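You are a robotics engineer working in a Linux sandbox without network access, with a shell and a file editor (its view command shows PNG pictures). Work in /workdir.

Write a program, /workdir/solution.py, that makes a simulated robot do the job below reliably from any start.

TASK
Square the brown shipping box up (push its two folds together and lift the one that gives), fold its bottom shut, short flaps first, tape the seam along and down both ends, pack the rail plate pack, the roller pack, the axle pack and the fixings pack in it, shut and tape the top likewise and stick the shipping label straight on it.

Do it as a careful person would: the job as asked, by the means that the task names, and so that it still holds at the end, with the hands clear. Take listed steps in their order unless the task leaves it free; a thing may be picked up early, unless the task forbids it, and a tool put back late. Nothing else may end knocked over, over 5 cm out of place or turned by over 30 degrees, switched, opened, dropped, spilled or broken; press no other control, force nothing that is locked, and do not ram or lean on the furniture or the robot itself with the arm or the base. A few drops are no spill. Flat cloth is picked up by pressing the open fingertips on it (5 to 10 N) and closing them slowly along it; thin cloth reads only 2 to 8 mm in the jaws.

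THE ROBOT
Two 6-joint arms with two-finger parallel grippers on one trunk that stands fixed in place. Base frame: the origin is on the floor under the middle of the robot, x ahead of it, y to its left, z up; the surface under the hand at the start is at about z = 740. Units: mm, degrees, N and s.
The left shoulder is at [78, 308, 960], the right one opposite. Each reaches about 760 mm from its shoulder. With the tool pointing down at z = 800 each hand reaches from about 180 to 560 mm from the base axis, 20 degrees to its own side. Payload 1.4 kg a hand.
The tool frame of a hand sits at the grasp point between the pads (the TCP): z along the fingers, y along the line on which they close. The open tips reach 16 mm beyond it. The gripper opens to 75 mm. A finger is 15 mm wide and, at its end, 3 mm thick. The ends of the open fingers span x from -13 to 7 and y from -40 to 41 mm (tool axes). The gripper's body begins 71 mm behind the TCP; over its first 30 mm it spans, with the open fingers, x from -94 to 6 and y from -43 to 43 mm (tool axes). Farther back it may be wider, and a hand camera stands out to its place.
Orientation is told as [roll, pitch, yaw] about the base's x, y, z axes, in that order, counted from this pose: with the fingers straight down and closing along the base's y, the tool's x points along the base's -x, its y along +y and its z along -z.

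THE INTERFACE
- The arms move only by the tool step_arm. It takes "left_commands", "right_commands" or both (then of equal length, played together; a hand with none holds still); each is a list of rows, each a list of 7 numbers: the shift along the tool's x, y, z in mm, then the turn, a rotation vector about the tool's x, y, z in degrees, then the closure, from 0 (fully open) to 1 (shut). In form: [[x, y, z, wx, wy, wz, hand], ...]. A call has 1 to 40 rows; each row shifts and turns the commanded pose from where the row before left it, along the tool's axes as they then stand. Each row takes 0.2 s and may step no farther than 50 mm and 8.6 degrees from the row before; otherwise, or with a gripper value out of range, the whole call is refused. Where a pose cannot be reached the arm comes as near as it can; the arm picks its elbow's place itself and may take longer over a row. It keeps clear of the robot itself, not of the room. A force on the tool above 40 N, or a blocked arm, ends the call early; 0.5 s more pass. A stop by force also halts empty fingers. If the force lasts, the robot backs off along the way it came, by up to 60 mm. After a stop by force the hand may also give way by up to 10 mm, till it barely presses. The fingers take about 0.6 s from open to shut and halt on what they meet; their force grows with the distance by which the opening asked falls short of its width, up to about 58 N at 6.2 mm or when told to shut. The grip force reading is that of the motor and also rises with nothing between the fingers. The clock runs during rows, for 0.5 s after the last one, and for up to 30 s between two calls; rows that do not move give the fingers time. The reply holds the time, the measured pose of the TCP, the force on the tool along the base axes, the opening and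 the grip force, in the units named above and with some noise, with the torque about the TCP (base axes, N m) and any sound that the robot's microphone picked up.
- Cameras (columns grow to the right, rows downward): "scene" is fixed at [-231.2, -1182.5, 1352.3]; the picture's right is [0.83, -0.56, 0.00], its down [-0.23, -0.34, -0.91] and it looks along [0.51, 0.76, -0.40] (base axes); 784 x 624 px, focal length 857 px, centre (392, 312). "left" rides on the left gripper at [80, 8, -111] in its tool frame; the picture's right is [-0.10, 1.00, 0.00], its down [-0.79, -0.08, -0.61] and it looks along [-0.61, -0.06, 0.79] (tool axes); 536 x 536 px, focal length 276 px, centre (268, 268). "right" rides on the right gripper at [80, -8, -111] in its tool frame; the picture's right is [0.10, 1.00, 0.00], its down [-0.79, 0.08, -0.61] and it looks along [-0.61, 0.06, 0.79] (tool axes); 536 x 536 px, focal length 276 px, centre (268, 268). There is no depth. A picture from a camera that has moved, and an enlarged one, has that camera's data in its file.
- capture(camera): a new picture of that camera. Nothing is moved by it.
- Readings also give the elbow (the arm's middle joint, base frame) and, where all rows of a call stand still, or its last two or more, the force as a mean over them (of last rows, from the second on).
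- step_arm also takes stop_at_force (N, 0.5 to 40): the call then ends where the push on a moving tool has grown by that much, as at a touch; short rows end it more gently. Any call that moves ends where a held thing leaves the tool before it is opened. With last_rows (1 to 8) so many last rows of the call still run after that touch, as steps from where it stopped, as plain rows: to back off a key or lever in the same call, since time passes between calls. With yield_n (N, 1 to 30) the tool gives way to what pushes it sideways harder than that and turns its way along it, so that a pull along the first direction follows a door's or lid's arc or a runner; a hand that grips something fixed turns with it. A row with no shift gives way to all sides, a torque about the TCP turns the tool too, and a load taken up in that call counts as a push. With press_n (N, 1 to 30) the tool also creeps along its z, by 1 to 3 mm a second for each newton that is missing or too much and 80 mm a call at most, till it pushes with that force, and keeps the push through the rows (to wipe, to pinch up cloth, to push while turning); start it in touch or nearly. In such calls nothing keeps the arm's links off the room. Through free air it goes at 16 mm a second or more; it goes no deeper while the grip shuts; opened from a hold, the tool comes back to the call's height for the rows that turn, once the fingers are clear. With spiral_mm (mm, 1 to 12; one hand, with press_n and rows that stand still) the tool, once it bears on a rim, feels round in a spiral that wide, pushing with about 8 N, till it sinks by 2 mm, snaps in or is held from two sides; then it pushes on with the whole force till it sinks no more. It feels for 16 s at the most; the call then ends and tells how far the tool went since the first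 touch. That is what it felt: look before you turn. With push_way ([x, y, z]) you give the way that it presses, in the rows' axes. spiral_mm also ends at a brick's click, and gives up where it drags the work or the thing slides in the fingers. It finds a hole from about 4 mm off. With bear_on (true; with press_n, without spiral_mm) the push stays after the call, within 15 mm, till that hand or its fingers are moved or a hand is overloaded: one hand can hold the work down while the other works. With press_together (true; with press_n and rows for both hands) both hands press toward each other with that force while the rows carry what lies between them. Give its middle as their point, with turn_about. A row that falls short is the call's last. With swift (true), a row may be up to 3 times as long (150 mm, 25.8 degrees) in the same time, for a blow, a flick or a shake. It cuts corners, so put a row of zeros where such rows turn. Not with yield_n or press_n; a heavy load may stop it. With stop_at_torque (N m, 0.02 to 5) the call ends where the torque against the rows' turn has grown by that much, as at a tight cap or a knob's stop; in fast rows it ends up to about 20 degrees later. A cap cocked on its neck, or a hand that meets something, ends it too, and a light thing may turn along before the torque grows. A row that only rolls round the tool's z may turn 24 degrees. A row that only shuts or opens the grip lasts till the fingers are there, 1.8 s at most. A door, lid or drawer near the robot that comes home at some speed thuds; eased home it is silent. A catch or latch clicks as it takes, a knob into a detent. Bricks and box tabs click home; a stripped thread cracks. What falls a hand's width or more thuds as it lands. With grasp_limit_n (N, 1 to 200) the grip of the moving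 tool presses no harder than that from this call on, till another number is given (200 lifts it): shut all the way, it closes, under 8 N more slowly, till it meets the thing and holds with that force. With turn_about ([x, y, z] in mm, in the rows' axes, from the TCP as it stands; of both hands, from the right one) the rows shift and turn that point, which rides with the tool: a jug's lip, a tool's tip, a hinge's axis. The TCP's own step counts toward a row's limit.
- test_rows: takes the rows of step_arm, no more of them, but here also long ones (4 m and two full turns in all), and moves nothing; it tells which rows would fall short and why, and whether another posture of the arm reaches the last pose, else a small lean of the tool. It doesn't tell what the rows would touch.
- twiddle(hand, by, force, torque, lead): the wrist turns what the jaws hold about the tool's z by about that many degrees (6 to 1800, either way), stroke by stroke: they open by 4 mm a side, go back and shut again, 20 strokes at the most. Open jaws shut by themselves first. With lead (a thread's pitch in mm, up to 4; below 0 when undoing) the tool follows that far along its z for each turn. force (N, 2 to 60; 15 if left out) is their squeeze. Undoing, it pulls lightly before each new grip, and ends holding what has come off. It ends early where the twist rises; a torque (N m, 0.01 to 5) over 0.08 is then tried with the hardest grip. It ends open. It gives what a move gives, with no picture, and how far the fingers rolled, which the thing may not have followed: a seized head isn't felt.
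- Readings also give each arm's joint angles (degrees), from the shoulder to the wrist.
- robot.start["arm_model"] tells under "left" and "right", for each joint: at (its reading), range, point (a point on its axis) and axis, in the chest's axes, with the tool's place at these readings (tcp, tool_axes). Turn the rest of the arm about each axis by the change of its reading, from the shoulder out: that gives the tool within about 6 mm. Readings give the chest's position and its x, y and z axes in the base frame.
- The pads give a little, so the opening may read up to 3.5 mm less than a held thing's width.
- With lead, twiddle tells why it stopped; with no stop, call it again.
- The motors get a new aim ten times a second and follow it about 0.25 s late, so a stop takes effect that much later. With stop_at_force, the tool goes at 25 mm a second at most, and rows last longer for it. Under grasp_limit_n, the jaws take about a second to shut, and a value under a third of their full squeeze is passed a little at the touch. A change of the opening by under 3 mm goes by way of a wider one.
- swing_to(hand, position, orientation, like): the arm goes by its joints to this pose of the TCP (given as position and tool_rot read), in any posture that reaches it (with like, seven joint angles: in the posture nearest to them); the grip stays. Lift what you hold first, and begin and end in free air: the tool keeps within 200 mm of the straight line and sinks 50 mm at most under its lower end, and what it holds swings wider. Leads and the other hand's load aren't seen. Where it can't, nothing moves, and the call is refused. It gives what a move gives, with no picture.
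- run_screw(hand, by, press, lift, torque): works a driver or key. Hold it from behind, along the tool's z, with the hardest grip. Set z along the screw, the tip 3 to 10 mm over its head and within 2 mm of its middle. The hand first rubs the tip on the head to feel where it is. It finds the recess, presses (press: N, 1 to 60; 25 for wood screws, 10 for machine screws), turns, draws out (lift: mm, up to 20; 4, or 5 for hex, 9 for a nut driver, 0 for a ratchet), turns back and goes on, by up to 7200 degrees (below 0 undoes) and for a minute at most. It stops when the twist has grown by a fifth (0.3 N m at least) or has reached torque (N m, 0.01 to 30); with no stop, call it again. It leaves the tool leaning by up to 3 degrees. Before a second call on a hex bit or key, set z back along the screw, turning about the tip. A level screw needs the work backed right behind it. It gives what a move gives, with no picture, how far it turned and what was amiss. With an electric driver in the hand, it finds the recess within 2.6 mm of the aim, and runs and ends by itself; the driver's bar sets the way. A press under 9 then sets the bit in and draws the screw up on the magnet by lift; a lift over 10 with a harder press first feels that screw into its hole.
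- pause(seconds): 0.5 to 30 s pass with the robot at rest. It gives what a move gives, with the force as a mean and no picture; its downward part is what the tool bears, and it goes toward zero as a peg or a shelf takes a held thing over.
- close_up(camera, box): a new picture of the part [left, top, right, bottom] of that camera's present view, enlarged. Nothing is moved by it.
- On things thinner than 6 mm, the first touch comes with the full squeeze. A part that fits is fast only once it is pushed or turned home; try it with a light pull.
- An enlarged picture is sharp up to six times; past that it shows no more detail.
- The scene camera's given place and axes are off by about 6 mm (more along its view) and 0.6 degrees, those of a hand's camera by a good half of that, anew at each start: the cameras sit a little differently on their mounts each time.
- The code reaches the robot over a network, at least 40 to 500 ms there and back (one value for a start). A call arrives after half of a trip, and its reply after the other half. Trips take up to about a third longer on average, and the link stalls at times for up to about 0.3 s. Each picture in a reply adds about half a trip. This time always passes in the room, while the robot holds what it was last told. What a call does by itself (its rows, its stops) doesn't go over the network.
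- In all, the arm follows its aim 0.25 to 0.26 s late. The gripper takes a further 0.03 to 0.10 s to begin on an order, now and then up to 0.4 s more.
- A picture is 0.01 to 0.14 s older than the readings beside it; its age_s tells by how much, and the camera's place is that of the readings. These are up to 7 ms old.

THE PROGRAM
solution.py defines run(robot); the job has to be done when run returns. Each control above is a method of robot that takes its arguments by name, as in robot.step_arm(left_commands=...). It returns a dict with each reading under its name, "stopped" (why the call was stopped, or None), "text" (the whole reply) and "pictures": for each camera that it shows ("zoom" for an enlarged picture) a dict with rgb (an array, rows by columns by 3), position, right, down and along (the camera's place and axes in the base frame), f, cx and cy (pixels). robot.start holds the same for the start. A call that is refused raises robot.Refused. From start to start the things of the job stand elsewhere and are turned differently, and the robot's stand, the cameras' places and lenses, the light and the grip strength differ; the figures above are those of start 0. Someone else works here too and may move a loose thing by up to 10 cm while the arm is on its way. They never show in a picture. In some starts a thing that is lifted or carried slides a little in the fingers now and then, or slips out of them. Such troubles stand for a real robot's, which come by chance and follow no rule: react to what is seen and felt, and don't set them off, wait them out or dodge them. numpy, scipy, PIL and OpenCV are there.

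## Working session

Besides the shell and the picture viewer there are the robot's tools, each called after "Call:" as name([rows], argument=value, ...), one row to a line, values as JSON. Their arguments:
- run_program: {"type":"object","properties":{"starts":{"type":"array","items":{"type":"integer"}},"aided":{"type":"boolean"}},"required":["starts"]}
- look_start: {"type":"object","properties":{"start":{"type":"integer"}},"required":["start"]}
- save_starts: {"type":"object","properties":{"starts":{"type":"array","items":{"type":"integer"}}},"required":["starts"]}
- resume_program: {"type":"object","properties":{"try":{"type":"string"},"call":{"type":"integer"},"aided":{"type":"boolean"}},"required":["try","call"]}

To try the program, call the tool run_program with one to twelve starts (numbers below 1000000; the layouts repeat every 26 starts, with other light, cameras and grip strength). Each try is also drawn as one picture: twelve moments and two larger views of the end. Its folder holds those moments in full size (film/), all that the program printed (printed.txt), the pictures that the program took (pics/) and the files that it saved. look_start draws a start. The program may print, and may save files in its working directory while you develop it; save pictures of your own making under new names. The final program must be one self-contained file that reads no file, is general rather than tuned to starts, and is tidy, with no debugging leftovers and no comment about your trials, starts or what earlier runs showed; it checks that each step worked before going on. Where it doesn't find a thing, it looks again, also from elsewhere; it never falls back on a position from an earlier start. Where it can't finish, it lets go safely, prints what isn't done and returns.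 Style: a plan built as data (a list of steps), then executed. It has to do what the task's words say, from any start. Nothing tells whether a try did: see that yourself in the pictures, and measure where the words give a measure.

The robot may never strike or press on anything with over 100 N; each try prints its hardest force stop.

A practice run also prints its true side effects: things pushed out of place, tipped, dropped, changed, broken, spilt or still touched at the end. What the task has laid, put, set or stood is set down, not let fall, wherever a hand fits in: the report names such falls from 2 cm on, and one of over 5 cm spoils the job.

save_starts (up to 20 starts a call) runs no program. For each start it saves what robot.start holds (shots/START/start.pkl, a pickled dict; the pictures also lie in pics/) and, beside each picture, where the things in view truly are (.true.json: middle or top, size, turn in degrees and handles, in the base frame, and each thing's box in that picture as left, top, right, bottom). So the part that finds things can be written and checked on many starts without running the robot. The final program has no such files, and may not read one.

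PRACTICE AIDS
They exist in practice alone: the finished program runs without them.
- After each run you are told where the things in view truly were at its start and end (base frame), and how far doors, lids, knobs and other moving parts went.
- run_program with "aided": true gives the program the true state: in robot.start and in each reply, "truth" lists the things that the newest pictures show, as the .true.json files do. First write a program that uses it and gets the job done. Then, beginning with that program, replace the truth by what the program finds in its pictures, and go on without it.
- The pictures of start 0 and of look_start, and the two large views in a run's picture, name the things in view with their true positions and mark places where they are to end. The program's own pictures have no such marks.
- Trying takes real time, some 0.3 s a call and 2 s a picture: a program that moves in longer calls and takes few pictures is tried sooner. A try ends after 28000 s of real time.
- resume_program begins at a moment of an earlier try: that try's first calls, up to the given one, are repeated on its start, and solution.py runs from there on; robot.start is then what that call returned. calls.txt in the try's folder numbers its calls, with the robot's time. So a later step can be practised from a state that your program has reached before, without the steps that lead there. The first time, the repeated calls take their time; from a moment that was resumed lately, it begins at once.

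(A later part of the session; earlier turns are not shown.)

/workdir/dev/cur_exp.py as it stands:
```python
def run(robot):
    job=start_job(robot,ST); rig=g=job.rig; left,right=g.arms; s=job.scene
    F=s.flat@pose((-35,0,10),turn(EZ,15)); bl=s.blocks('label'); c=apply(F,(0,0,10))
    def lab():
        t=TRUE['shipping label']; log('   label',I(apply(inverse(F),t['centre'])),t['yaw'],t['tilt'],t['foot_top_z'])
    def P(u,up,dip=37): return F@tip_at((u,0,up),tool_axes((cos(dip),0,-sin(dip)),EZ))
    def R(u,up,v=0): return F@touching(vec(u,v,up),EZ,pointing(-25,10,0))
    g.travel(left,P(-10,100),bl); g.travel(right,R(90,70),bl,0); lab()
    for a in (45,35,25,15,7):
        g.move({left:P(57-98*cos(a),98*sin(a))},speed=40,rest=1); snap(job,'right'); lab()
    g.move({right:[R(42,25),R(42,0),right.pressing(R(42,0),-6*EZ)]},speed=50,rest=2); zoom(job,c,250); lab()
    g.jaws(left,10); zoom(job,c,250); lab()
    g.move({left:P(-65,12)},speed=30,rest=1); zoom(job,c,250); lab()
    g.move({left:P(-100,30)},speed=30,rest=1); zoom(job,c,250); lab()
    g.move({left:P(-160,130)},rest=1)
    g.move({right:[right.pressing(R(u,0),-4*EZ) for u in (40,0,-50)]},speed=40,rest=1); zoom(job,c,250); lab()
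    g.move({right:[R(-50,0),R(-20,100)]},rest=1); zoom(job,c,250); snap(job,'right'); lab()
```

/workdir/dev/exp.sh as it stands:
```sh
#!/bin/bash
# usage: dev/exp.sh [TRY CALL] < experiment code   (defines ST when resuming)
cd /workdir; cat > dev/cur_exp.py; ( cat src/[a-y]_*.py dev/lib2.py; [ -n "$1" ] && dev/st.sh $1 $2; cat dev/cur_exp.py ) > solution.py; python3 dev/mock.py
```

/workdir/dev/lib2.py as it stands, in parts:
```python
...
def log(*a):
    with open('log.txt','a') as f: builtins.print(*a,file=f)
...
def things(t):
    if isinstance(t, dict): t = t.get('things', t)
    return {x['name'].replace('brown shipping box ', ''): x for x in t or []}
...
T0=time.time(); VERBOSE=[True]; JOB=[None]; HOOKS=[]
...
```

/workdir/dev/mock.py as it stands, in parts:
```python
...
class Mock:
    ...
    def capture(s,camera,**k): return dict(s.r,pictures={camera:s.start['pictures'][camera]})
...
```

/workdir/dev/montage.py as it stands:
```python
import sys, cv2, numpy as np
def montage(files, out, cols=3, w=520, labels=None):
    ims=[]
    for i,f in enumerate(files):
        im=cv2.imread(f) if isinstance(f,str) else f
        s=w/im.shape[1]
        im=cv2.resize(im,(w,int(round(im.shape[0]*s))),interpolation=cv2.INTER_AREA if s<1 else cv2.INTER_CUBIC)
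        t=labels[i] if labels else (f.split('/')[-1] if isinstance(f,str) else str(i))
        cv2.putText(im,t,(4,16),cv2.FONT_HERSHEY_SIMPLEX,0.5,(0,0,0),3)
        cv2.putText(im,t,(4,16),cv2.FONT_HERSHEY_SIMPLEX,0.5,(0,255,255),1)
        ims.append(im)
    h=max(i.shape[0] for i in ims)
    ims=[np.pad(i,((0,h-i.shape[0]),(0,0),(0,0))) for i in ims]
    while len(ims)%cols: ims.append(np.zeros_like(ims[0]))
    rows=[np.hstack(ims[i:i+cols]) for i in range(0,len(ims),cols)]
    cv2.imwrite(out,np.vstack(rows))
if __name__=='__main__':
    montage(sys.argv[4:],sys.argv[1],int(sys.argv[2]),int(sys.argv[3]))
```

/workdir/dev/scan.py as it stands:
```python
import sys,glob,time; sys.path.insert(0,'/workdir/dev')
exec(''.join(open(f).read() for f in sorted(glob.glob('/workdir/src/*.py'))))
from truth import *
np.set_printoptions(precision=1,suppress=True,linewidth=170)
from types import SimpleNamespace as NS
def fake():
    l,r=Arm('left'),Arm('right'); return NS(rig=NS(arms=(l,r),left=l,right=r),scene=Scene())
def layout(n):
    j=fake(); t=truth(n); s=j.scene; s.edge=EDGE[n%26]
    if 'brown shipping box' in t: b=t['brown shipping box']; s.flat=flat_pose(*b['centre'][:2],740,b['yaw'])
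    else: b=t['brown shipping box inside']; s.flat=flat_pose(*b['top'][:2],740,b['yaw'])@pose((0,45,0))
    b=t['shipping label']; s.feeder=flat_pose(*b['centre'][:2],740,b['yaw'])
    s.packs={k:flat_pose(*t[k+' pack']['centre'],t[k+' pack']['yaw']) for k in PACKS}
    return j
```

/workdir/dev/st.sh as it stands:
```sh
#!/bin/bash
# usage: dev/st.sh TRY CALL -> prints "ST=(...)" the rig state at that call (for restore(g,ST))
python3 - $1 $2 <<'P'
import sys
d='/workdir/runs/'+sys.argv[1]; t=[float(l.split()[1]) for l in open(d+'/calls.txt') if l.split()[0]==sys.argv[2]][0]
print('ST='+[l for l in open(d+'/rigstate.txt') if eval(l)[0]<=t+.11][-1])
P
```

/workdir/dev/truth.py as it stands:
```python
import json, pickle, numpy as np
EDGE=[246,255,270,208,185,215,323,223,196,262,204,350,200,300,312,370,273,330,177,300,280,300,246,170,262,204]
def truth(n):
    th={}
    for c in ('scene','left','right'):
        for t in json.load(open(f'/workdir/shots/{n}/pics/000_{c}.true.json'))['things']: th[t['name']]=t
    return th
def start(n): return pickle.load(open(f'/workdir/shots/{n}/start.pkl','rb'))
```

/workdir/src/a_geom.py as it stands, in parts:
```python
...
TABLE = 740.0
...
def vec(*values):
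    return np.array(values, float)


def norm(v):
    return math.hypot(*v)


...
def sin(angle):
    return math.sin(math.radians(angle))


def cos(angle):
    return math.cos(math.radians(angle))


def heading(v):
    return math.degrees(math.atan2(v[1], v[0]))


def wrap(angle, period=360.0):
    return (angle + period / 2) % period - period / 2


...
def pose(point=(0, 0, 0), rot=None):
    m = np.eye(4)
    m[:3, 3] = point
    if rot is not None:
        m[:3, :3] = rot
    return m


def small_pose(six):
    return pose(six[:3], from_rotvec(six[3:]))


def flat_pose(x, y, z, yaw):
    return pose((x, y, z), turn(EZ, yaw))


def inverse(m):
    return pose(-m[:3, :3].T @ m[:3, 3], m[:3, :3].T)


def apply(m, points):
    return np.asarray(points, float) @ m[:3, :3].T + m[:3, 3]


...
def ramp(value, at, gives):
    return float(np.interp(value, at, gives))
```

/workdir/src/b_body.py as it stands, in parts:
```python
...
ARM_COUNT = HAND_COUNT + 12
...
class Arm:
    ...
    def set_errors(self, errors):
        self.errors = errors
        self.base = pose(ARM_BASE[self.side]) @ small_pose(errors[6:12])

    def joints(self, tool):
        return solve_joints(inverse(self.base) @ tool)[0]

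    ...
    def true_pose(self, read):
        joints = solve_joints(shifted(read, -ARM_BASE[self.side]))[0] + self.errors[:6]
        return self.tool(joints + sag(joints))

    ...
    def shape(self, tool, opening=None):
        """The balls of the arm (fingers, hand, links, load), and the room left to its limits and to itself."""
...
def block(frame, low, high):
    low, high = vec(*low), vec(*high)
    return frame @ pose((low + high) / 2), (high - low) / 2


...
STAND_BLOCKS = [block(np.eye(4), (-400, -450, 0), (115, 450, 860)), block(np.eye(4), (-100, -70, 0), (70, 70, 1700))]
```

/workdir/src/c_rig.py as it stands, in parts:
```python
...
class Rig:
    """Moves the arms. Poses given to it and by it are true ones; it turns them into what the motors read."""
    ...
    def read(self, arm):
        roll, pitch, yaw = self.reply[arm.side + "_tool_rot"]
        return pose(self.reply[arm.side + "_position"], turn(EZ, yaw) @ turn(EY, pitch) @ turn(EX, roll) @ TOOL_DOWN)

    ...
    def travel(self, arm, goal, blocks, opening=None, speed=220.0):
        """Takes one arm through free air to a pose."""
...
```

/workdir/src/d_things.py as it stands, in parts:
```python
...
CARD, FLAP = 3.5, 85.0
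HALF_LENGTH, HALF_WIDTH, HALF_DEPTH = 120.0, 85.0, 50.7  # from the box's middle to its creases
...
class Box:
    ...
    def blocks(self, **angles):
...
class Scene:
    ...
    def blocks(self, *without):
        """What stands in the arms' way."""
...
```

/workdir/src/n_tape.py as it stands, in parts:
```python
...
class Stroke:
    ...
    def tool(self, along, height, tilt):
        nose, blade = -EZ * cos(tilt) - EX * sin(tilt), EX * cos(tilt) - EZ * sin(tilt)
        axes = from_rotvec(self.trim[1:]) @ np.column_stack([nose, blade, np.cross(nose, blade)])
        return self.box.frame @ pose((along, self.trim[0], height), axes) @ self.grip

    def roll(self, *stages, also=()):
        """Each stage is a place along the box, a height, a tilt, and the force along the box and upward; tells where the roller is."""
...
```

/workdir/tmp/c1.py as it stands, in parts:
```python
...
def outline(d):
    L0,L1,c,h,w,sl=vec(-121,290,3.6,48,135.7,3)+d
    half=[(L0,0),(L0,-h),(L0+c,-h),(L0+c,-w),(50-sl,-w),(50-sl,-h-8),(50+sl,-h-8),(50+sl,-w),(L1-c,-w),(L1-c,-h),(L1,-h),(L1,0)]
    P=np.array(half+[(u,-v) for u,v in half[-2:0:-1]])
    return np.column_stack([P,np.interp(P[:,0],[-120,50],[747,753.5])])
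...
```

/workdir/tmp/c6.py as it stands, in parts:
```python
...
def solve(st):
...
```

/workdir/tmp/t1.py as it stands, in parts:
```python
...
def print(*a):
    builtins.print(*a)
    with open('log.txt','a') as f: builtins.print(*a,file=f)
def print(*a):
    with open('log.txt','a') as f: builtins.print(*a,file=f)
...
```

```bash
cd /workdir; cat > src/e_sight.py <<'E'
# ---------------------------------------------------------------- pictures

# A colour: its hue and how far that may stray, its least and most saturation, and the mix of red, green and blue that brings it out.
COLOURS = {"card": (34, 9, 0.25, 0.68, (1, 0, -1)), "rail plate": (222, 14, 0.33, 1, (-1, 0, 1)), "roller": (22, 6, 0.45, 1, (1, 0, -1)),
           "axle": (134, 22, 0.24, 1, (-1.4, 2, -0.6)), "fixings": (47, 7, 0.45, 1, (0.5, 0.5, -1)), "gun": (2, 11, 0.4, 1, (1, -1, 0)),
           "white": (0, 999, -1, 0.22, (0, 0, 0.6))}
CUBE = np.array([(x, y, z) for x in (-1, 1) for y in (-1, 1) for z in (-1, 1)], float)
MAP_STEP = 4.0
MAP_X, MAP_Y = np.meshgrid(np.arange(120, 936, MAP_STEP), np.arange(-840, 600, MAP_STEP))


def corners(blocks):
    return [apply(frame, CUBE * half) for frame, half in blocks]


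def camera_axes(right, down, along):
    u, _, v = np.linalg.svd(np.column_stack([right, down, along]))
    return u @ v


class Picture:
    """A picture with true colours, its camera's pose, and the balls of the arms as they stood."""

    def __init__(self, data, cast, camera, balls):
        self.rgb, self.camera, self.balls = data["rgb"].astype(np.float32) / cast, camera, balls
        self.focal, self.centre, self.size = data["f"], vec(data["cx"], data["cy"]) - 0.5, vec(*data["rgb"].shape[1::-1])
        self.hsv, self.masks = cv2.cvtColor(cv2.GaussianBlur(self.rgb, (0, 0), 0.8), cv2.COLOR_RGB2HSV), {}

    def project(self, points, camera=None):
        local = apply(inverse(self.camera if camera is None else camera), points)
        return local[..., :2] / np.maximum(local[..., 2:], 1) * self.focal + self.centre, local[..., 2]

    def sees(self, points, blocks=()):
        """Which points lie in the picture and are hidden neither by the robot nor by blocks."""
        pixels, depth = self.project(points)
        seen = (depth > 20) & np.all((pixels > 3) & (pixels < self.size - 4), axis=1)
        eye = self.camera[:3, 3]
        rays, balls = points - eye, self.balls[np.linalg.norm(self.balls[:, :3] - eye, axis=1) > 65]
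        centres, lengths = balls[:, :3] - eye, np.sum(rays ** 2, axis=1)[:, None]
        dots = rays @ centres.T
        shares = np.clip(dots / lengths, 0, 1)
        seen &= np.all(np.sum(centres ** 2, axis=1) - 2 * shares * dots + shares ** 2 * lengths > (balls[:, 3] + 7) ** 2, axis=1)
        for frame, half in [*blocks, *STAND_BLOCKS]:
            start, way = apply(inverse(frame), eye), rays @ frame[:3, :3] + 1e-9
            near, far = np.sort([(-half - start) / way, (half - start) / way], axis=0)
            seen &= np.maximum(near.max(axis=1), 0) > np.minimum(far.min(axis=1), 1)
        return seen

    def mask(self, colour):
        if colour not in self.masks:
            hue, stray, least, most, _ = COLOURS[colour]
            hues, saturation, value = cv2.split(self.hsv)
            fits = (np.abs(wrap(hues - hue)) < stray) & (saturation > least) & (saturation <= most)
            self.masks[colour] = (fits & (value > (70 if colour == "white" else 22))).astype(np.float32)
        return self.masks[colour]

    def filled(self, colour):
        """The patches of a colour with whatever they enclose."""
        mask = self.mask(colour).astype(np.uint8)
        for patch in cv2.findContours(mask, cv2.RETR_EXTERNAL, cv2.CHAIN_APPROX_SIMPLE)[0]:
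            cv2.fillConvexPoly(mask, cv2.convexHull(patch), 1)
        return mask.astype(np.float32)


def sample(image, pixels):
    grid = np.clip(pixels, -9, 9999).astype(np.float32).reshape(len(pixels), -1, 2)
    return cv2.remap(image, grid, None, cv2.INTER_LINEAR, borderMode=cv2.BORDER_REPLICATE).reshape(pixels.shape[:-1] + image.shape[2:])


def top_view(pictures, layer, height, blocks=()):
    """The mean of what the pictures show on a level above the table, as a map; not a number where none shows anything."""
    points = np.dstack([MAP_X, MAP_Y, np.full(MAP_X.shape, TABLE + height)])
    sparse, total, count = points[1::3, 1::3], 0.0, 0.0
    for picture in pictures:
        seen = np.kron(picture.sees(sparse.reshape(-1, 3), blocks).reshape(sparse.shape[:2]), np.ones((3, 3)))
        rays = points - picture.camera[:3, 3]
        weight = seen * np.maximum(-rays[..., 2], 0) ** 2 / np.sum(rays ** 2, axis=2)
        total, count = total + weight * sample(layer(picture), picture.project(points)[0]), count + weight
    return total / np.where(count > 0.01, count, np.nan)


def match(view, inside, outside, yaws, allowed=True):
    """The frame on the table where a map is highest within some rectangles and lowest in others round them, and that contrast."""
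    half = int(np.max(np.abs(outside)) * 1.42 / MAP_STEP) + 1
    x, y = np.meshgrid(*[np.arange(-half, half + 1) * MAP_STEP] * 2)
    layers, best = np.dstack([np.nan_to_num(view), np.isfinite(view)]).astype(np.float32), (-1.0, np.eye(4))
    for yaw in yaws:
        u, v = x * cos(yaw) + y * sin(yaw), y * cos(yaw) - x * sin(yaw)
        within, around = (np.any([(u > a) & (v > b) & (u < c) & (v < d) for a, b, c, d in areas], axis=0) for areas in (inside, outside))
        sums = [cv2.filter2D(layers, -1, np.float32(area / area.sum()), borderType=cv2.BORDER_CONSTANT) for area in (within, around & ~within)]
        high, low = (part[..., 0] / np.maximum(part[..., 1], 0.01) for part in sums)
        contrast = (high - low) * allowed * (np.minimum(sums[0][..., 1], sums[1][..., 1]) > 0.5)
        at = np.unravel_index(np.argmax(contrast), contrast.shape)
        if contrast[at] > best[0]:
            best = contrast[at], flat_pose(MAP_X[at], MAP_Y[at], TABLE, yaw)
    return best[::-1]


class Outline:
    """Points along the outline of some convex solids in a picture, and the edges of a colour found near them."""

    def __init__(self, picture, colour, solids, reach, blocks, lone):
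        self.picture = picture
        pixels, depth = picture.project(np.vstack(solids))
        cover, marks, first = np.zeros(picture.rgb.shape[:2], np.uint8), [], 0
        for solid in solids if depth.min() > 20 else []:
            ring = first + cv2.convexHull(np.float32(pixels[first:first + len(solid)]), returnPoints=False).ravel()
            cv2.fillConvexPoly(cover, np.int32(np.round(pixels[ring])), 1)
            for a, b in zip(ring, np.roll(ring, -1)):
                count = round(norm(solid[a - first] - solid[b - first]) / 8)
                marks += [(a, b, (k + 0.5) / count) for k in range(count)]
            first += len(solid)
        marks = np.reshape(marks, (-1, 3))
        self.ends, self.shares = marks[:, :2].astype(int), marks[:, 2:]
        self.normals = (pixels[self.ends[:, 1]] - pixels[self.ends[:, 0]])[:, ::-1] * (1, -1)
        self.normals /= np.linalg.norm(self.normals, axis=1)[:, None] + 1e-9
        points = self.points(solids)
        self.edges, depth = picture.project(points)
        self.scale, self.expected = depth / picture.focal, 0
        if len(marks):
            self.keep(picture.sees(points, blocks) & (sample(cover, self.edges + 2.5 * self.normals) == 0))
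            self.expected = len(self.edges)
        if self.expected:
            self.seek(colour, reach, lone)

    def points(self, solids):
        ends = np.vstack(solids)[self.ends]
        return ends[:, 0] + self.shares * (ends[:, 1] - ends[:, 0])

    def keep(self, which):
        self.ends, self.shares, self.normals, self.edges, self.scale = (
            values[which] for values in (self.ends, self.shares, self.normals, self.edges, self.scale))

    def seek(self, colour, reach, lone):
        """Moves each point across the outline to where the colour falls off; lone tells that it does not go on beyond."""
        reaches = np.maximum(reach / self.scale, 2.5)[:, None]
        steps = np.arange(-int(min(reaches.max(), 120)) - 4, int(min(reaches.max(), 120)) + 4.1, 0.5)
        lines, aside = self.edges[:, None] + steps[:, None] * self.normals[:, None], (self.normals[:, ::-1] * (1, -1))[:, None]
        rgb, mask = (np.mean([sample(image, lines + k * aside) for k in (-2, -1, 0, 1, 2)], axis=0)
                     for image in (self.picture.rgb, self.picture.mask(colour)))
        key = rgb @ COLOURS[colour][4]
        fall = sum(np.roll(key, k, axis=1) - np.roll(key, -k, axis=1) for k in (1, 2)) / 2
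        merit = fall * np.roll(mask, 5, axis=1) * (1 - 0.75 * lone * np.roll(mask, -6, axis=1)) * np.clip(2 - 2 * (steps / reaches) ** 2, 0, 1)
        best = np.argmax(merit, axis=1)[:, None]
        peak = np.take_along_axis(fall, best, axis=1)
        weights = np.maximum(fall - 0.5 * peak, 0) * (np.abs(steps - steps[best]) < 2.1) + 1e-9
        self.edges = self.edges + self.normals * (weights @ steps / weights.sum(axis=1))[:, None]
        self.keep((peak[:, 0] > 6) & (merit.max(axis=1) > 2.5))

    def misfit(self, solids, camera):
        return np.sum((self.picture.project(self.points(solids), camera)[0] - self.edges) * self.normals, axis=1) * self.scale


def fit(pictures, colour, shape, guess, spread, reaches, blocks=(), cameras=None, lone=True):
    """Adjusts the numbers that make a shape, and maybe the cameras' poses, till its outline lies on the edges of its colour.

    Gives the numbers, the share of the outline that is borne out, and how unsure each number is."""
    guess, spread = np.array(guess, float), np.array(spread, float)
    change = np.zeros(len(guess))

    def misfits(change):
        numbers = guess + change * spread
        solids, poses = shape(numbers), cameras(numbers) if cameras else [None] * len(pictures)
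        return np.concatenate([[]] + [outline.misfit(solids, camera) for outline, camera in zip(outlines, poses)])

    for reach in reaches:
        outlines = [Outline(picture, colour, shape(guess + change * spread), reach, blocks, lone) for picture in pictures]
        grain = np.maximum(np.concatenate([[]] + [outline.scale for outline in outlines]), 1)
        off, step = misfits(change), np.zeros(len(guess))
        slopes = np.column_stack([(misfits(change + 0.01 * axis) - off) * 100 for axis in np.eye(len(guess))])
        for _ in range(8):
            weights = 1 / (1 + ((off + slopes @ step) / np.maximum(reach / 4, grain)) ** 2) / (4 * grain ** 2 + reach ** 2 / 4)
            firmness = (slopes.T * weights) @ slopes + np.eye(len(guess))
            step = -np.linalg.solve(firmness, (slopes.T * weights) @ off + change)
        change += step
    borne = np.sum(np.abs(misfits(change)) < 1.5 + grain) / max(12, sum(outline.expected for outline in outlines))
    return guess + change * spread, borne, spread * np.sqrt(np.diag(np.linalg.inv(firmness)))


E
cat > src/f_eyes.py <<'E'
# ---------------------------------------------------------------- the cameras

# Joint angles from which each hand surveys the table; they differ enough to show up the errors of all its joints.
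RESTING = {"left": (-3, 0, 75, 84, 0, 0), "right": (-25, 0, 75, 84, 0, 0)}
SURVEY = {"left": [(-52, 47, 55, 58, -10, -72), (-32, 25, 136, -57, -67, -65), (-49, -20, 148, -15, 14, 22),
                   (-26, 28, 129, -53, -37, 83), (-65, 25, 109, 19, 28, 95), (-30, 42, 52, 76, -39, 103)],
          "right": [(-28, 41, 74, 80, 28, -53), (-69, -7, 147, -1, 65, -95), (-33, 26, 113, 53, 58, 98),
                    (43, -16, 97, 79, -29, 102), (56, -6, 147, 9, -51, 89), (51, 30, 97, 71, -46, -94)]}
ARM_ERRORS = (0.7, 0.7, 0.7, 3, 3, 3, 15, 6, 6, 0.6, 0.7, 0.01, 2.5, 2.5, 5, 0.35, 0.35, 0.25)  # their usual sizes
CAMERA_ERRORS = (6, 6, 12, 0.6, 0.6, 0.6)


def colour_cast(rgb):
    smooth = cv2.GaussianBlur(rgb.astype(np.float32), (0, 0), 1)
    grey = smooth.mean(axis=2)
    pale = (smooth.min(axis=2) > 0.68 * smooth.max(axis=2)) & (grey > 70) & (smooth.max(axis=2) < 250)
    return np.median(smooth[pale] / grey[pale][:, None], axis=0)


class Eyes:
    """Takes pictures and knows from where."""

    def __init__(self, rig):
        self.rig, self.first = rig, rig.robot.start["pictures"]
        self.casts = {name: colour_cast(data["rgb"]) for name, data in self.first.items()}
        given = self.first["scene"]
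        self.given = self.fixed = pose(given["position"], camera_axes(given["right"], given["down"], given["along"]))

    @staticmethod
    def mount(arm):
        side = arm.outward
        axes = camera_axes((0.098 * side, 0.995, 0), (-0.787, 0.077 * side, -0.612), (-0.609, 0.06 * side, 0.791))
        return pose((80.3, -8.1 * side, -110.5), axes) @ small_pose(arm.errors[12:])

    def picture(self, data, arm):
        balls = np.vstack([each.shape(self.rig.at(each))[0][:ARM_COUNT] for each in self.rig.arms])
        return Picture(data, self.casts[arm.side if arm else "scene"], self.rig.at(arm) @ self.mount(arm) if arm else self.fixed, balls)

    def shoot(self, arm=None, window=None):
        """A picture by an arm's camera or the fixed one, or of a window in its view."""
        robot, name = self.rig.robot, arm.side if arm else "scene"
        reply = robot.capture(camera=name) if window is None else robot.close_up(camera=name, box=[int(edge) for edge in window])
        self.rig.reply = {**self.rig.reply, **reply}
        return self.picture(next(iter(reply["pictures"].values())), arm)

    def look(self, points, margin=40.0, cameras=None):
        """Enlarged pictures by all the cameras that have some points in view."""
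        pictures = []
        for arm in cameras or (None, *self.rig.arms):
            view = self.picture(self.first[arm.side if arm else "scene"], arm)
            pixels, depth = view.project(points)
            if view.sees(points).mean() > 0.2 and depth.min() > 25:
                low, high = np.maximum(pixels.min(axis=0), 0), np.minimum(pixels.max(axis=0), view.size)
                half = view.size / 2 * max(0.25, *((high - low + 2 * margin * view.focal / depth.mean()) / view.size))
                middle = np.clip((low + high) / 2, half, view.size - half)
                pictures.append(self.shoot(arm, (*(middle - half), *(middle + half)) if half[0] < 0.4 * view.size[0] else None))
        return pictures


def flat_shape(numbers):
    """The panels of the flat box's upper layer."""
    frame, out = flat_pose(*numbers[:2], TABLE, numbers[2]), HALF_DEPTH + FLAP
    panels = [(-120.7, 50, -48, 48), (50, 290, -48, 48), (-117, 47, -out, out), (53, 286.3, -out, out)]
    return [apply(frame, [(u, v, ramp(u, (-120, 50), (7, 13.5))) for u in panel[:2] for v in panel[2:]]) for panel in panels]


def place_of(frame):
    return vec(*frame[:2, 3], heading(frame[:3, 0]))


def spot_flat(pictures):
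    view = top_view(pictures, lambda picture: picture.mask("card"), 11)
    return match(view, [(-120, -135, 290, 135)], [(-160, -175, 330, 175)], range(-150, -29, 4))[0]


def calibrate(eyes, views):
    """Finds the errors of the arms and cameras, and the flat box, from views of it: each an arm, its reading and a picture."""
    pictures, arms = [picture for _, _, picture in views], eyes.rig.arms

    def cameras(numbers):
        for arm, errors in zip(arms, (numbers[3:21], numbers[21:39])):
            arm.set_errors(errors)
        eyes.fixed = eyes.given @ small_pose(numbers[39:])
        return [arm.true_pose(read) @ eyes.mount(arm) if arm else eyes.fixed for arm, read, _ in views]

    guess, spread = np.append(place_of(spot_flat(pictures)), np.zeros(42)), (30, 30, 6, *ARM_ERRORS, *ARM_ERRORS, *CAMERA_ERRORS)
    numbers, borne, _ = fit(pictures, "card", flat_shape, guess, spread, (70, 50, 35, 24, 14, 8, 5, 3, 3), cameras=cameras, lone=False)
    for picture, camera in zip(pictures, cameras(numbers)):
        picture.camera = camera
    return flat_pose(*numbers[:2], TABLE, numbers[2]), borne


E
dev/exp.sh <<'E'
def run(robot):
    g=Rig(robot); eyes=Eyes(g); left,right=g.arms; D=[]; TR={}
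    bl=STAND_BLOCKS+[block(np.eye(4),(130,-1500,0),(1500,1500,830)),block(np.eye(4),(615,-1500,0),(1500,1500,1020)),block(np.eye(4),(-500,560,0),(1500,1500,2000))]
    cap=robot.capture
    def shot(A):
        r=cap(camera=A.side if A else 'scene'); TR.update(things(r.get('truth')))
        D.append(dict(cam=A.side if A else 'scene',data=next(iter(r['pictures'].values())),before={k:v for k,v in g.reply.items() if k not in('pictures','truth')},reply={k:v for k,v in r.items() if k not in('pictures','truth')}))
    for A in g.arms: g.travel(A,A.tool(vec(*RESTING[A.side])),bl,75)
    shot(None)
    for A in g.arms:
        shot(A)
        for q in SURVEY[A.side]:
            g.travel(A,A.tool(vec(*q)),bl,75,speed=245); shot(A)
        shot(None); g.travel(A,A.tool(vec(*RESTING[A.side])),bl,75)
    pickle.dump((D,TR,robot.start),open('survey.pkl','wb')); log(time.time(),time.time()-T0)
E
```

```text
reach ok
```

Call:
run_program(starts=[4,12,15,16,23], aided=true)

```text
start 4: the program ran to its end; ended at 112 s after 36 calls; force stops 0; side effects: none; picture: runs/056_start4/film.png
truly, at the start (base frame, mm): brown shipping box middle [342.0, -117.0, 742.0], turned -86.0 degrees; rail plate pack middle [355.0, 59.0, 754.0], turned 6.0 degrees; brown shipping box inside top [297.0, -120.0, 828.0], turned -86.0 degrees; roller pack middle [234.0, 142.0, 755.0], turned 167.0 degrees; axle pack middle [237.0, 275.0, 751.0], turned -145.0 degrees; fixings pack middle [346.0, 243.0, 757.0], turned 150.0 degrees; shipping label middle [496.0, 199.0, 815.0], turned -91.0 degrees; label feeder middle [522.0, 198.0, 777.0], turned -91.0 degrees; brown shipping box left wall middle [339.0, -82.0, 749.0], turned to 2.0 degrees (shut 90.0, open 0.0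); brown shipping box left bottom flap middle [250.0, -88.0, 749.0], turned to 0.0 degrees (shut 90.0, open 0.0); brown shipping box front bottom flap middle [248.0, -123.0, 742.0], turned to 0.0 degrees (shut 90.0, open 0.0); brown shipping box left top flap middle [429.0, -76.0, 749.0], turned to 0.0 degrees (shut 90.0, open 0.0); brown shipping box front top flap middle [435.0, -111.0, 742.0], turned to 0.0 degrees (shut 90.0, open 0.0); brown shipping box back wall middle [352.0, -287.0, 752.0], turned to 178.0 degrees (shut 90.0, open 0.0); brown shipping box back bottom flap middle [258.0, -292.0, 752.0], turned to 0.0 degrees (shut 90.0, open 0.0); brown shipping box back top flap middle [446.0, -281.0, 752.0], turned to 0.0 degrees (shut 90.0, open 0.0)
truly, at the end (base frame, mm): brown shipping box middle [342.0, -117.0, 742.0], turned -86.0 degrees; rail plate pack middle [355.0, 59.0, 754.0], turned 6.0 degrees; brown shipping box inside top [297.0, -120.0, 828.0], turned -86.0 degrees; roller pack middle [234.0, 142.0, 755.0], turned 167.0 degrees; axle pack middle [237.0, 275.0, 751.0], turned -145.0 degrees; fixings pack middle [346.0, 243.0, 757.0], turned 150.0 degrees; shipping label middle [496.0, 199.0, 815.0], turned -91.0 degrees; red tape gun middle [395.0, -519.0, 769.0], turned 20.0 degrees; brown shipping box back wall middle [352.0, -287.0, 752.0], turned to 178.0 degrees (shut 90.0, open 0.0); brown shipping box back bottom flap middle [258.0, -292.0, 752.0], turned to 0.0 degrees (shut 90.0, open 0.0); label feeder middle [522.0, 198.0, 777.0], turned -91.0 degrees; brown shipping box back top flap middle [446.0, -281.0, 752.0], turned to 0.0 degrees (shut 90.0, open 0.0)
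truly, parts that move: brown shipping box left wall turns from 90 (shut) to 0 (open) degrees: 2 at the start, 2 to 2 on the way, 2 at the end; brown shipping box left bottom flap turns from 90 (shut) to 0 (open) degrees: 0 at the start, 0 to 0 on the way, 0 at the end; brown shipping box front bottom flap turns from 90 (shut) to 0 (open) degrees: 0 at the start, 0 to 0 on the way, 0 at the end; brown shipping box left top flap turns from 90 (shut) to 0 (open) degrees: 0 at the start, 0 to 0 on the way, 0 at the end; brown shipping box front top flap turns from 90 (shut) to 0 (open) degrees: 0 at the start, 0 to 0 on the way, 0 at the end; brown shipping box back wall turns from 90 (shut) to 0 (open) degrees: 178 at the start, 178 to 178 on the way, 178 at the end; brown shipping box back bottom flap turns from 90 (shut) to 0 (open) degrees: 0 at the start, 0 to 0 on the way, 0 at the end; brown shipping box back top flap turns from 90 (shut) to 0 (open) degrees: 0 at the start, 0 to 0 on the way, 0 at the end

start 12: the program ran to its end; ended at 108 s after 36 calls; force stops 0; side effects: none; picture: runs/056_start12/film.png
truly, at the start (base frame, mm): brown shipping box middle [452.0, -286.0, 742.0], turned -84.0 degrees; rail plate pack middle [352.0, 151.0, 754.0], turned -126.0 degrees; brown shipping box inside top [408.0, -290.0, 828.0], turned -84.0 degrees; roller pack middle [374.0, -76.0, 755.0], turned -114.0 degrees; axle pack middle [467.0, 166.0, 751.0], turned 61.0 degrees; fixings pack middle [565.0, 219.0, 757.0], turned 138.0 degrees; shipping label middle [509.0, 27.0, 815.0], turned -92.0 degrees; brown shipping box left bottom flap middle [359.0, -260.0, 749.0], turned to 0.0 degrees (shut 90.0, open 0.0); brown shipping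 box front bottom flap middle [359.0, -295.0, 742.0], turned to 0.0 degrees (shut 90.0, open 0.0); brown shipping box left wall middle [449.0, -251.0, 749.0], turned to 2.0 degrees (shut 90.0, open 0.0); brown shipping box left top flap middle [538.0, -242.0, 749.0], turned to 0.0 degrees (shut 90.0, open 0.0); brown shipping box back bottom flap middle [376.0, -464.0, 752.0], turned to 0.0 degrees (shut 90.0, open 0.0); brown shipping box back wall middle [470.0, -455.0, 752.0], turned to 178.0 degrees (shut 90.0, open 0.0); brown shipping box right bottom flap middle [384.0, -499.0, 745.0], turned to -0.0 degrees (shut 90.0, open 0.0); label feeder middle [535.0, 26.0, 777.0], turned -92.0 degrees; brown shipping box back top flap middle [563.0, -445.0, 752.0], turned to 0.0 degrees (shut 90.0, open 0.0)
truly, at the end (base frame, mm): brown shipping box middle [452.0, -286.0, 742.0], turned -84.0 degrees; rail plate pack middle [352.0, 151.0, 754.0], turned -126.0 degrees; brown shipping box inside top [408.0, -290.0, 828.0], turned -84.0 degrees; roller pack middle [374.0, -76.0, 755.0], turned -114.0 degrees; axle pack middle [467.0, 166.0, 751.0], turned 61.0 degrees; fixings pack middle [565.0, 219.0, 757.0], turned 138.0 degrees; shipping label middle [509.0, 27.0, 815.0], turned -92.0 degrees; brown shipping box back bottom flap middle [376.0, -464.0, 752.0], turned to 0.0 degrees (shut 90.0, open 0.0); brown shipping box right bottom flap middle [384.0, -499.0, 745.0], turned to -0.0 degrees (shut 90.0, open 0.0); brown shipping box back wall middle [470.0, -455.0, 752.0], turned to 178.0 degrees (shut 90.0, open 0.0); brown shipping box front bottom flap middle [359.0, -295.0, 742.0], turned to 0.0 degrees (shut 90.0, open 0.0); brown shipping box left bottom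 flap middle [359.0, -260.0, 749.0], turned to 0.0 degrees (shut 90.0, open 0.0); brown shipping box left wall middle [449.0, -251.0, 749.0], turned to 2.0 degrees (shut 90.0, open 0.0); brown shipping box back top flap middle [563.0, -445.0, 752.0], turned to 0.0 degrees (shut 90.0, open 0.0)
truly, parts that move: brown shipping box left bottom flap turns from 90 (shut) to 0 (open) degrees: 0 at the start, 0 to 0 on the way, 0 at the end; brown shipping box front bottom flap turns from 90 (shut) to 0 (open) degrees: 0 at the start, 0 to 0 on the way, 0 at the end; brown shipping box left wall turns from 90 (shut) to 0 (open) degrees: 2 at the start, 2 to 2 on the way, 2 at the end; brown shipping box left top flap turns from 90 (shut) to 0 (open) degrees: 0 at the start, 0 to 0 on the way, 0 at the end; brown shipping box back bottom flap turns from 90 (shut) to 0 (open) degrees: 0 at the start, 0 to 0 on the way, 0 at the end; brown shipping box back wall turns from 90 (shut) to 0 (open) degrees: 178 at the start, 178 to 178 on the way, 178 at the end; brown shipping box right bottom flap turns from 90 (shut) to 0 (open) degrees: -0 at the start, -0 to -0 on the way, -0 at the end; brown shipping box back top flap turns from 90 (shut) to 0 (open) degrees: 0 at the start, 0 to 0 on the way, 0 at the end

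start 15: the program ran to its end; ended at 106 s after 36 calls; force stops 0; side effects: none; picture: runs/056_start15/film.png
truly, at the start (base frame, mm): rail plate pack middle [569.0, 78.0, 754.0], turned 4.0 degrees; brown shipping box inside top [478.0, -85.0, 828.0], turned -96.0 degrees; roller pack middle [471.0, 159.0, 755.0], turned -2.0 degrees; axle pack middle [487.0, 263.0, 751.0], turned 147.0 degrees; fixings pack middle [581.0, 176.0, 757.0], turned 175.0 degrees; shipping label middle [743.0, 169.0, 815.0], turned -89.0 degrees; brown shipping box back bottom flap middle [410.0, -248.0, 752.0], turned to 0.0 degrees (shut 90.0, open 0.0); brown shipping box front bottom flap middle [429.0, -79.0, 742.0], turned to 0.0 degrees (shut 90.0, open 0.0); brown shipping box left bottom flap middle [437.0, -45.0, 749.0], turned to 0.0 degrees (shut 90.0, open 0.0); brown shipping box back wall middle [503.0, -258.0, 752.0], turned to 178.0 degrees (shut 90.0, open 0.0); brown shipping box left wall middle [526.0, -55.0, 749.0], turned to 2.0 degrees (shut 90.0, open 0.0); brown shipping box back top flap middle [597.0, -269.0, 752.0], turned to 0.0 degrees (shut 90.0, open 0.0); brown shipping box front top flap middle [615.0, -100.0, 742.0], turned to 0.0 degrees (shut 90.0, open 0.0); brown shipping box left top flap middle [616.0, -65.0, 749.0], turned to 0.0 degrees (shut 90.0, open 0.0); red tape gun middle [543.0, -501.0, 769.0], turned 12.0 degrees
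truly, at the end (base frame, mm): rail plate pack middle [569.0, 78.0, 754.0], turned 4.0 degrees; brown shipping box inside top [478.0, -85.0, 828.0], turned -96.0 degrees; roller pack middle [471.0, 159.0, 755.0], turned -2.0 degrees; axle pack middle [487.0, 263.0, 751.0], turned 147.0 degrees; fixings pack middle [581.0, 176.0, 757.0], turned 175.0 degrees; shipping label middle [743.0, 169.0, 815.0], turned -89.0 degrees; brown shipping box back bottom flap middle [410.0, -248.0, 752.0], turned to 0.0 degrees (shut 90.0, open 0.0); red tape gun middle [543.0, -501.0, 769.0], turned 12.0 degrees; brown shipping box back wall middle [503.0, -258.0, 752.0], turned to 178.0 degrees (shut 90.0, open 0.0)
truly, parts that move: brown shipping box back bottom flap turns from 90 (shut) to 0 (open) degrees: 0 at the start, 0 to 0 on the way, 0 at the end; brown shipping box front bottom flap turns from 90 (shut) to 0 (open) degrees: 0 at the start, 0 to 0 on the way, 0 at the end; brown shipping box left bottom flap turns from 90 (shut) to 0 (open) degrees: 0 at the start, 0 to 0 on the way, 0 at the end; brown shipping box back wall turns from 90 (shut) to 0 (open) degrees: 178 at the start, 178 to 178 on the way, 178 at the end; brown shipping box left wall turns from 90 (shut) to 0 (open) degrees: 2 at the start, 2 to 2 on the way, 2 at the end; brown shipping box back top flap turns from 90 (shut) to 0 (open) degrees: 0 at the start, 0 to 0 on the way, 0 at the end; brown shipping box front top flap turns from 90 (shut) to 0 (open) degrees: 0 at the start, 0 to 0 on the way, 0 at the end; brown shipping box left top flap turns from 90 (shut) to 0 (open) degrees: 0 at the start, 0 to 0 on the way, 0 at the end

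start 16: the program ran to its end; ended at 106 s after 36 calls; force stops 0; side effects: none; picture: runs/056_start16/film.png
truly, at the start (base frame, mm): rail plate pack middle [424.0, -34.0, 754.0], turned -174.0 degrees; brown shipping box inside top [377.0, -229.0, 828.0], turned -76.0 degrees; roller pack middle [506.0, 88.0, 755.0], turned -36.0 degrees; axle pack middle [391.0, 187.0, 751.0], turned 179.0 degrees; fixings pack middle [651.0, 176.0, 757.0], turned 95.0 degrees; shipping label middle [669.0, -29.0, 815.0], turned -125.0 degrees; brown shipping box left bottom flap middle [324.0, -206.0, 749.0], turned to 0.0 degrees (shut 90.0, open 0.0); brown shipping box front bottom flap middle [329.0, -241.0, 742.0], turned to 0.0 degrees (shut 90.0, open 0.0); brown shipping box left wall middle [412.0, -185.0, 749.0], turned to 2.0 degrees (shut 90.0, open 0.0); brown shipping box back bottom flap middle [370.0, -406.0, 752.0], turned to 0.0 degrees (shut 90.0, open 0.0); brown shipping box left top flap middle [499.0, -163.0, 749.0], turned to 0.0 degrees (shut 90.0, open 0.0); brown shipping box front top flap middle [511.0, -196.0, 742.0], turned to 0.0 degrees (shut 90.0, open 0.0); brown shipping box back wall middle [461.0, -384.0, 752.0], turned to 178.0 degrees (shut 90.0, open 0.0); brown shipping box right bottom flap middle [382.0, -439.0, 745.0], turned to -0.0 degrees (shut 90.0, open 0.0); brown shipping box right wall middle [470.0, -418.0, 745.0], turned to 2.0 degrees (shut 90.0, open 0.0); brown shipping box back top flap middle [552.0, -361.0, 752.0], turned to 0.0 degrees (shut 90.0, open 0.0)
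truly, at the end (base frame, mm): brown shipping box middle [420.0, -219.0, 742.0], turned -76.0 degrees; rail plate pack middle [424.0, -34.0, 754.0], turned -174.0 degrees; brown shipping box inside top [377.0, -229.0, 828.0], turned -76.0 degrees; roller pack middle [506.0, 88.0, 755.0], turned -36.0 degrees; axle pack middle [391.0, 187.0, 751.0], turned 179.0 degrees; fixings pack middle [651.0, 176.0, 757.0], turned 95.0 degrees; shipping label middle [669.0, -29.0, 815.0], turned -125.0 degrees; brown shipping box back bottom flap middle [370.0, -406.0, 752.0], turned to 0.0 degrees (shut 90.0, open 0.0); brown shipping box right bottom flap middle [382.0, -439.0, 745.0], turned to -0.0 degrees (shut 90.0, open 0.0); brown shipping box back wall middle [461.0, -384.0, 752.0], turned to 178.0 degrees (shut 90.0, open 0.0); brown shipping box right wall middle [470.0, -418.0, 745.0], turned to 2.0 degrees (shut 90.0, open 0.0); brown shipping box front bottom flap middle [329.0, -241.0, 742.0], turned to 0.0 degrees (shut 90.0, open 0.0); brown shipping box left bottom flap middle [324.0, -206.0, 749.0], turned to 0.0 degrees (shut 90.0, open 0.0); brown shipping box back top flap middle [552.0, -361.0, 752.0], turned to 0.0 degrees (shut 90.0, open 0.0); brown shipping box right top flap middle [557.0, -396.0, 745.0], turned to -0.0 degrees (shut 90.0, open 0.0); brown shipping box left wall middle [412.0, -185.0, 749.0], turned to 2.0 degrees (shut 90.0, open 0.0)
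truly, parts that move: brown shipping box left bottom flap turns from 90 (shut) to 0 (open) degrees: 0 at the start, 0 to 0 on the way, 0 at the end; brown shipping box front bottom flap turns from 90 (shut) to 0 (open) degrees: 0 at the start, 0 to 0 on the way, 0 at the end; brown shipping box left wall turns from 90 (shut) to 0 (open) degrees: 2 at the start, 2 to 2 on the way, 2 at the end; brown shipping box back bottom flap turns from 90 (shut) to 0 (open) degrees: 0 at the start, 0 to 0 on the way, 0 at the end; brown shipping box left top flap turns from 90 (shut) to 0 (open) degrees: 0 at the start, 0 to 0 on the way, 0 at the end; brown shipping box front top flap turns from 90 (shut) to 0 (open) degrees: 0 at the start, 0 to 0 on the way, 0 at the end; brown shipping box back wall turns from 90 (shut) to 0 (open) degrees: 178 at the start, 178 to 178 on the way, 178 at the end; brown shipping box right bottom flap turns from 90 (shut) to 0 (open) degrees: -0 at the start, -0 to -0 on the way, -0 at the end

start 23: the program ran to its end; ended at 108 s after 36 calls; force stops 0; side effects: none; picture: runs/056_start23/film.png
truly, at the start (base frame, mm): rail plate pack middle [459.0, 122.0, 754.0], turned 1.0 degrees; brown shipping box inside top [326.0, -260.0, 828.0], turned -83.0 degrees; roller pack middle [395.0, -57.0, 755.0], turned 72.0 degrees; axle pack middle [635.0, -212.0, 751.0], turned -79.0 degrees; fixings pack middle [374.0, 208.0, 757.0], turned 175.0 degrees; shipping label middle [521.0, 4.0, 815.0], turned -87.0 degrees; brown shipping box left bottom flap middle [277.0, -231.0, 749.0], turned to 0.0 degrees (shut 90.0, open 0.0); brown shipping box front bottom flap middle [278.0, -267.0, 742.0], turned to 0.0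 degrees (shut 90.0, open 0.0); brown shipping box left wall middle [366.0, -220.0, 749.0], turned to 2.0 degrees (shut 90.0, open 0.0); brown shipping box back bottom flap middle [299.0, -435.0, 752.0], turned to 0.0 degrees (shut 90.0, open 0.0); brown shipping box back wall middle [392.0, -423.0, 752.0], turned to 178.0 degrees (shut 90.0, open 0.0); brown shipping box left top flap middle [455.0, -208.0, 749.0], turned to 0.0 degrees (shut 90.0, open 0.0); brown shipping box front top flap middle [464.0, -243.0, 742.0], turned to 0.0 degrees (shut 90.0, open 0.0); brown shipping box right bottom flap middle [308.0, -469.0, 745.0], turned to -0.0 degrees (shut 90.0, open 0.0); brown shipping box right wall middle [397.0, -458.0, 745.0], turned to 2.0 degrees (shut 90.0, open 0.0); brown shipping box back top flap middle [485.0, -411.0, 752.0], turned to 0.0 degrees (shut 90.0, open 0.0)
truly, at the end (base frame, mm): brown shipping box middle [371.0, -255.0, 742.0], turned -83.0 degrees; rail plate pack middle [459.0, 122.0, 754.0], turned 1.0 degrees; brown shipping box inside top [326.0, -260.0, 828.0], turned -83.0 degrees; roller pack middle [395.0, -57.0, 755.0], turned 72.0 degrees; axle pack middle [635.0, -212.0, 751.0], turned -79.0 degrees; fixings pack middle [374.0, 208.0, 757.0], turned 175.0 degrees; shipping label middle [521.0, 4.0, 815.0], turned -87.0 degrees; brown shipping box back bottom flap middle [299.0, -435.0, 752.0], turned to 0.0 degrees (shut 90.0, open 0.0); brown shipping box back wall middle [392.0, -423.0, 752.0], turned to 178.0 degrees (shut 90.0, open 0.0); brown shipping box right bottom flap middle [308.0, -469.0, 745.0], turned to -0.0 degrees (shut 90.0, open 0.0); brown shipping box right wall middle [397.0, -458.0, 745.0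], turned to 2.0 degrees (shut 90.0, open 0.0); brown shipping box back top flap middle [485.0, -411.0, 752.0], turned to 0.0 degrees (shut 90.0, open 0.0); brown shipping box front bottom flap middle [278.0, -267.0, 742.0], turned to 0.0 degrees (shut 90.0, open 0.0); brown shipping box right top flap middle [486.0, -446.0, 745.0], turned to -0.0 degrees (shut 90.0, open 0.0); brown shipping box left bottom flap middle [277.0, -231.0, 749.0], turned to 0.0 degrees (shut 90.0, open 0.0); brown shipping box left wall middle [366.0, -220.0, 749.0], turned to 2.0 degrees (shut 90.0, open 0.0)
truly, parts that move: brown shipping box left bottom flap turns from 90 (shut) to 0 (open) degrees: 0 at the start, 0 to 0 on the way, 0 at the end; brown shipping box front bottom flap turns from 90 (shut) to 0 (open) degrees: 0 at the start, 0 to 0 on the way, 0 at the end; brown shipping box left wall turns from 90 (shut) to 0 (open) degrees: 2 at the start, 2 to 2 on the way, 2 at the end; brown shipping box back bottom flap turns from 90 (shut) to 0 (open) degrees: 0 at the start, 0 to 0 on the way, 0 at the end; brown shipping box back wall turns from 90 (shut) to 0 (open) degrees: 178 at the start, 178 to 178 on the way, 178 at the end; brown shipping box left top flap turns from 90 (shut) to 0 (open) degrees: 0 at the start, 0 to 0 on the way, 0 at the end; brown shipping box front top flap turns from 90 (shut) to 0 (open) degrees: 0 at the start, 0 to 0 on the way, 0 at the end; brown shipping box right bottom flap turns from 90 (shut) to 0 (open) degrees: -0 at the start, -0 to -0 on the way, -0 at the end
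```

```bash
cd /workdir; cat runs/056*/log.txt
```

```text
1798062491.2315283 117.5466423034668
1798062486.5368721 115.90897607803345
1798062488.1785374 114.92669034004211
1798062485.5497217 116.70152115821838
1798062526.427909 116.41618227958679
```

```bash
cd /workdir; cat > dev/off.py <<'E'
exec(open('/workdir/dev/scan.py').read())
from montage import montage
def load_survey(path):
    D,TR,st=pickle.load(open(path,'rb'))
    robot=NS(start=st,pause=lambda **k:D[0]['before']); g=Rig(robot); eyes=Eyes(g); views=[]
    for d in D:
        g.reply={**d['before'],**d['reply']}; A={'left':g.left,'right':g.right}.get(d['cam'])
        views.append((A,g.read(A) if A else None,eyes.picture(d['data'],A)))
    return g,eyes,views,TR,D
def draw(p,colour,solids,reach=4,blocks=(),lone=True):
    im=np.clip(p.rgb[...,::-1],0,255).astype(np.uint8).copy()
    o=Outline(p,colour,solids,reach,blocks,lone)
    for s in solids:
        uv,d=p.project(s)
        if d.min()>20: cv2.polylines(im,[cv2.convexHull(np.int32(uv*16))],True,(255,255,0),1,cv2.LINE_AA,4)
    for e in o.edges[:len(o.scale)]: cv2.circle(im,(int(round(e[0])),int(round(e[1]))),1,(0,0,255),-1)
    return im
E
cat > tmp/t.py <<'E'
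exec(open('/workdir/dev/off.py').read())
R={}
for n in (4,12,15,16,23):
    g,eyes,views,TR,D=load_survey(f'runs/056_start{n}/survey.pkl'); t=time.time()
    b=TR['brown shipping box']; tr=vec(*b['centre'][:2],b['yaw'])
    c=place_of(spot_flat([v[2] for v in views])); t1=time.time()-t
    F,borne=calibrate(eyes,views); print(n,c-tr,place_of(F)-tr,round(borne,2),round(t1,1),round(time.time()-t,1))
    print('  ',g.left.errors[:15],'\n  ',g.right.errors[:15])
    s=''
    for A,_,p in views:
        o=Outline(p,'card',flat_shape(place_of(F)),4,(),False); s+=' %d/%d:%.1f'%(len(o.scale),o.expected,np.median(abs(o.misfit(flat_shape(place_of(F)),None))))
    print(s); R[n]=(g,eyes,views,TR,F)
    if n==23: montage([draw(p,'card',flat_shape(place_of(F)),lone=False) for _,_,p in views[1:16]],'tmp/m1.png',5,380)
print(list(D[1]['reply']))
E
python3 tmp/t.py
```

```text
4 [-6.  1.  0.] [-8.8  2.1 -0.1] 0.43 0.9 4.0
   [-0.5 -0.1 -0.2  0.8  0.3  2.3  2.1  2.8  1.1  0.5 -0.8 -0.   0.1 -1.   3. ] 
   [ 0.1 -0.2 -0.2  0.8  0.6 -1.4 -1.7  1.3  0.5  0.1 -0.1  0.  -0.5  0.8 -0.6]
 212/212:0.3 21/47:4.0 121/121:1.5 154/155:1.6 45/104:4.5 51/72:2.8 110/126:2.2 186/216:0.7 212/212:0.4 35/76:0.6 59/140:2.6 0/97:nan 60/120:4.2 120/135:2.5 0/0:nan 130/136:0.8 115/119:0.3
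12 [-16.   2.  -2.] [-13.9   8.8   0.1] 0.38 0.9 4.0
   [-0.3 -0.3  0.2  0.4  1.9 -1.1 -5.2 -2.2  5.8  0.5 -0.4 -0.  -1.9  0.9 -1.1] 
   [  0.8  -0.3   0.3  -1.5  -0.7  -1.6 -10.5   3.1  -2.3  -0.3  -0.7   0.   -0.4   0.1  -3.5]
 77/77:1.8 14/31:0.5 86/194:2.0 48/105:1.0 114/169:0.7 117/117:1.0 114/166:1.2 160/165:4.1 86/86:1.9 169/169:1.0 138/146:2.4 157/165:3.0 91/94:1.0 122/176:3.6 61/149:0.9 81/183:1.5 52/54:2.2
15 [-14.  10.   2.] [-1.2  2.2 -0.2] 0.29 0.9 3.9
   [ 0.2 -0.3 -0.3 -0.6  0.2  1.2 -5.7 -1.2  0.9  0.  -0.3  0.  -0.6  0.5 -1.7] 
   [ 0.  -0.5 -0.2 -1.9  1.  -1.3 -9.4  0.4  0.  -0.7 -0.5  0.  -1.   1.  -1.3]
 183/194:0.9 114/119:2.2 109/143:3.0 68/116:2.7 53/160:4.6 88/118:2.1 149/164:2.8 79/130:1.8 183/194:0.9 37/79:2.2 39/123:1.5 107/117:2.4 117/192:2.6 92/179:3.8 150/191:1.3 32/136:2.7 183/194:0.9
16 [-16.  -5.   2.] [-0.9 -0.3  0.1] 0.41 0.9 3.8
   [ 0.  -0.   0.   1.8  1.1  0.9  3.5  0.2  1.5  0.  -0.1  0.   0.2 -0.2 -2.6] 
   [ 0.4 -0.1 -0.  -0.4  0.1 -0.9 -0.  -1.7 -5.7 -0.2 -0.9  0.   0.5  3.7 -2.8]
 194/196:0.9 41/46:5.2 68/193:1.3 53/127:0.7 22/156:4.7 42/126:2.5 33/175:4.5 129/184:3.2 194/196:0.9 122/124:2.4 175/177:1.1 142/142:0.6 98/157:1.9 149/173:2.4 100/126:3.8 166/189:1.6 195/196:0.9
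23 [-7.  7.  1.] [4.3 0.1 0.2] 0.42 0.8 3.9
   [ 0.2  0.   0.1 -1.  -0.2 -1.2  0.1 -1.9  2.3  0.3 -0.3  0.   0.2  1.6  1.1] 
   [ 0.2  0.  -0.3 -0.1 -0.4 -1.5  3.7  1.8 -1.3 -0.4 -0.4  0.   0.7  0.5  0.5]
 187/194:0.5 5/17:4.2 105/147:2.0 125/125:0.6 0/120:nan 96/111:2.0 90/168:1.9 175/176:1.1 187/194:0.5 106/106:0.9 126/136:2.8 113/114:1.1 81/112:3.5 17/166:3.9 1/116:3.5 121/175:2.4 187/194:0.5
['stopped', 'text', 'taken']
numpy/_core/fromnumeric.py:3860: RuntimeWarning: Mean of empty slice.
  return _methods._mean(a, axis=axis, dtype=dtype,
numpy/_core/_methods.py:144: RuntimeWarning: invalid value encountered in scalar divide
  ret = ret.dtype.type(ret / rcount)
```

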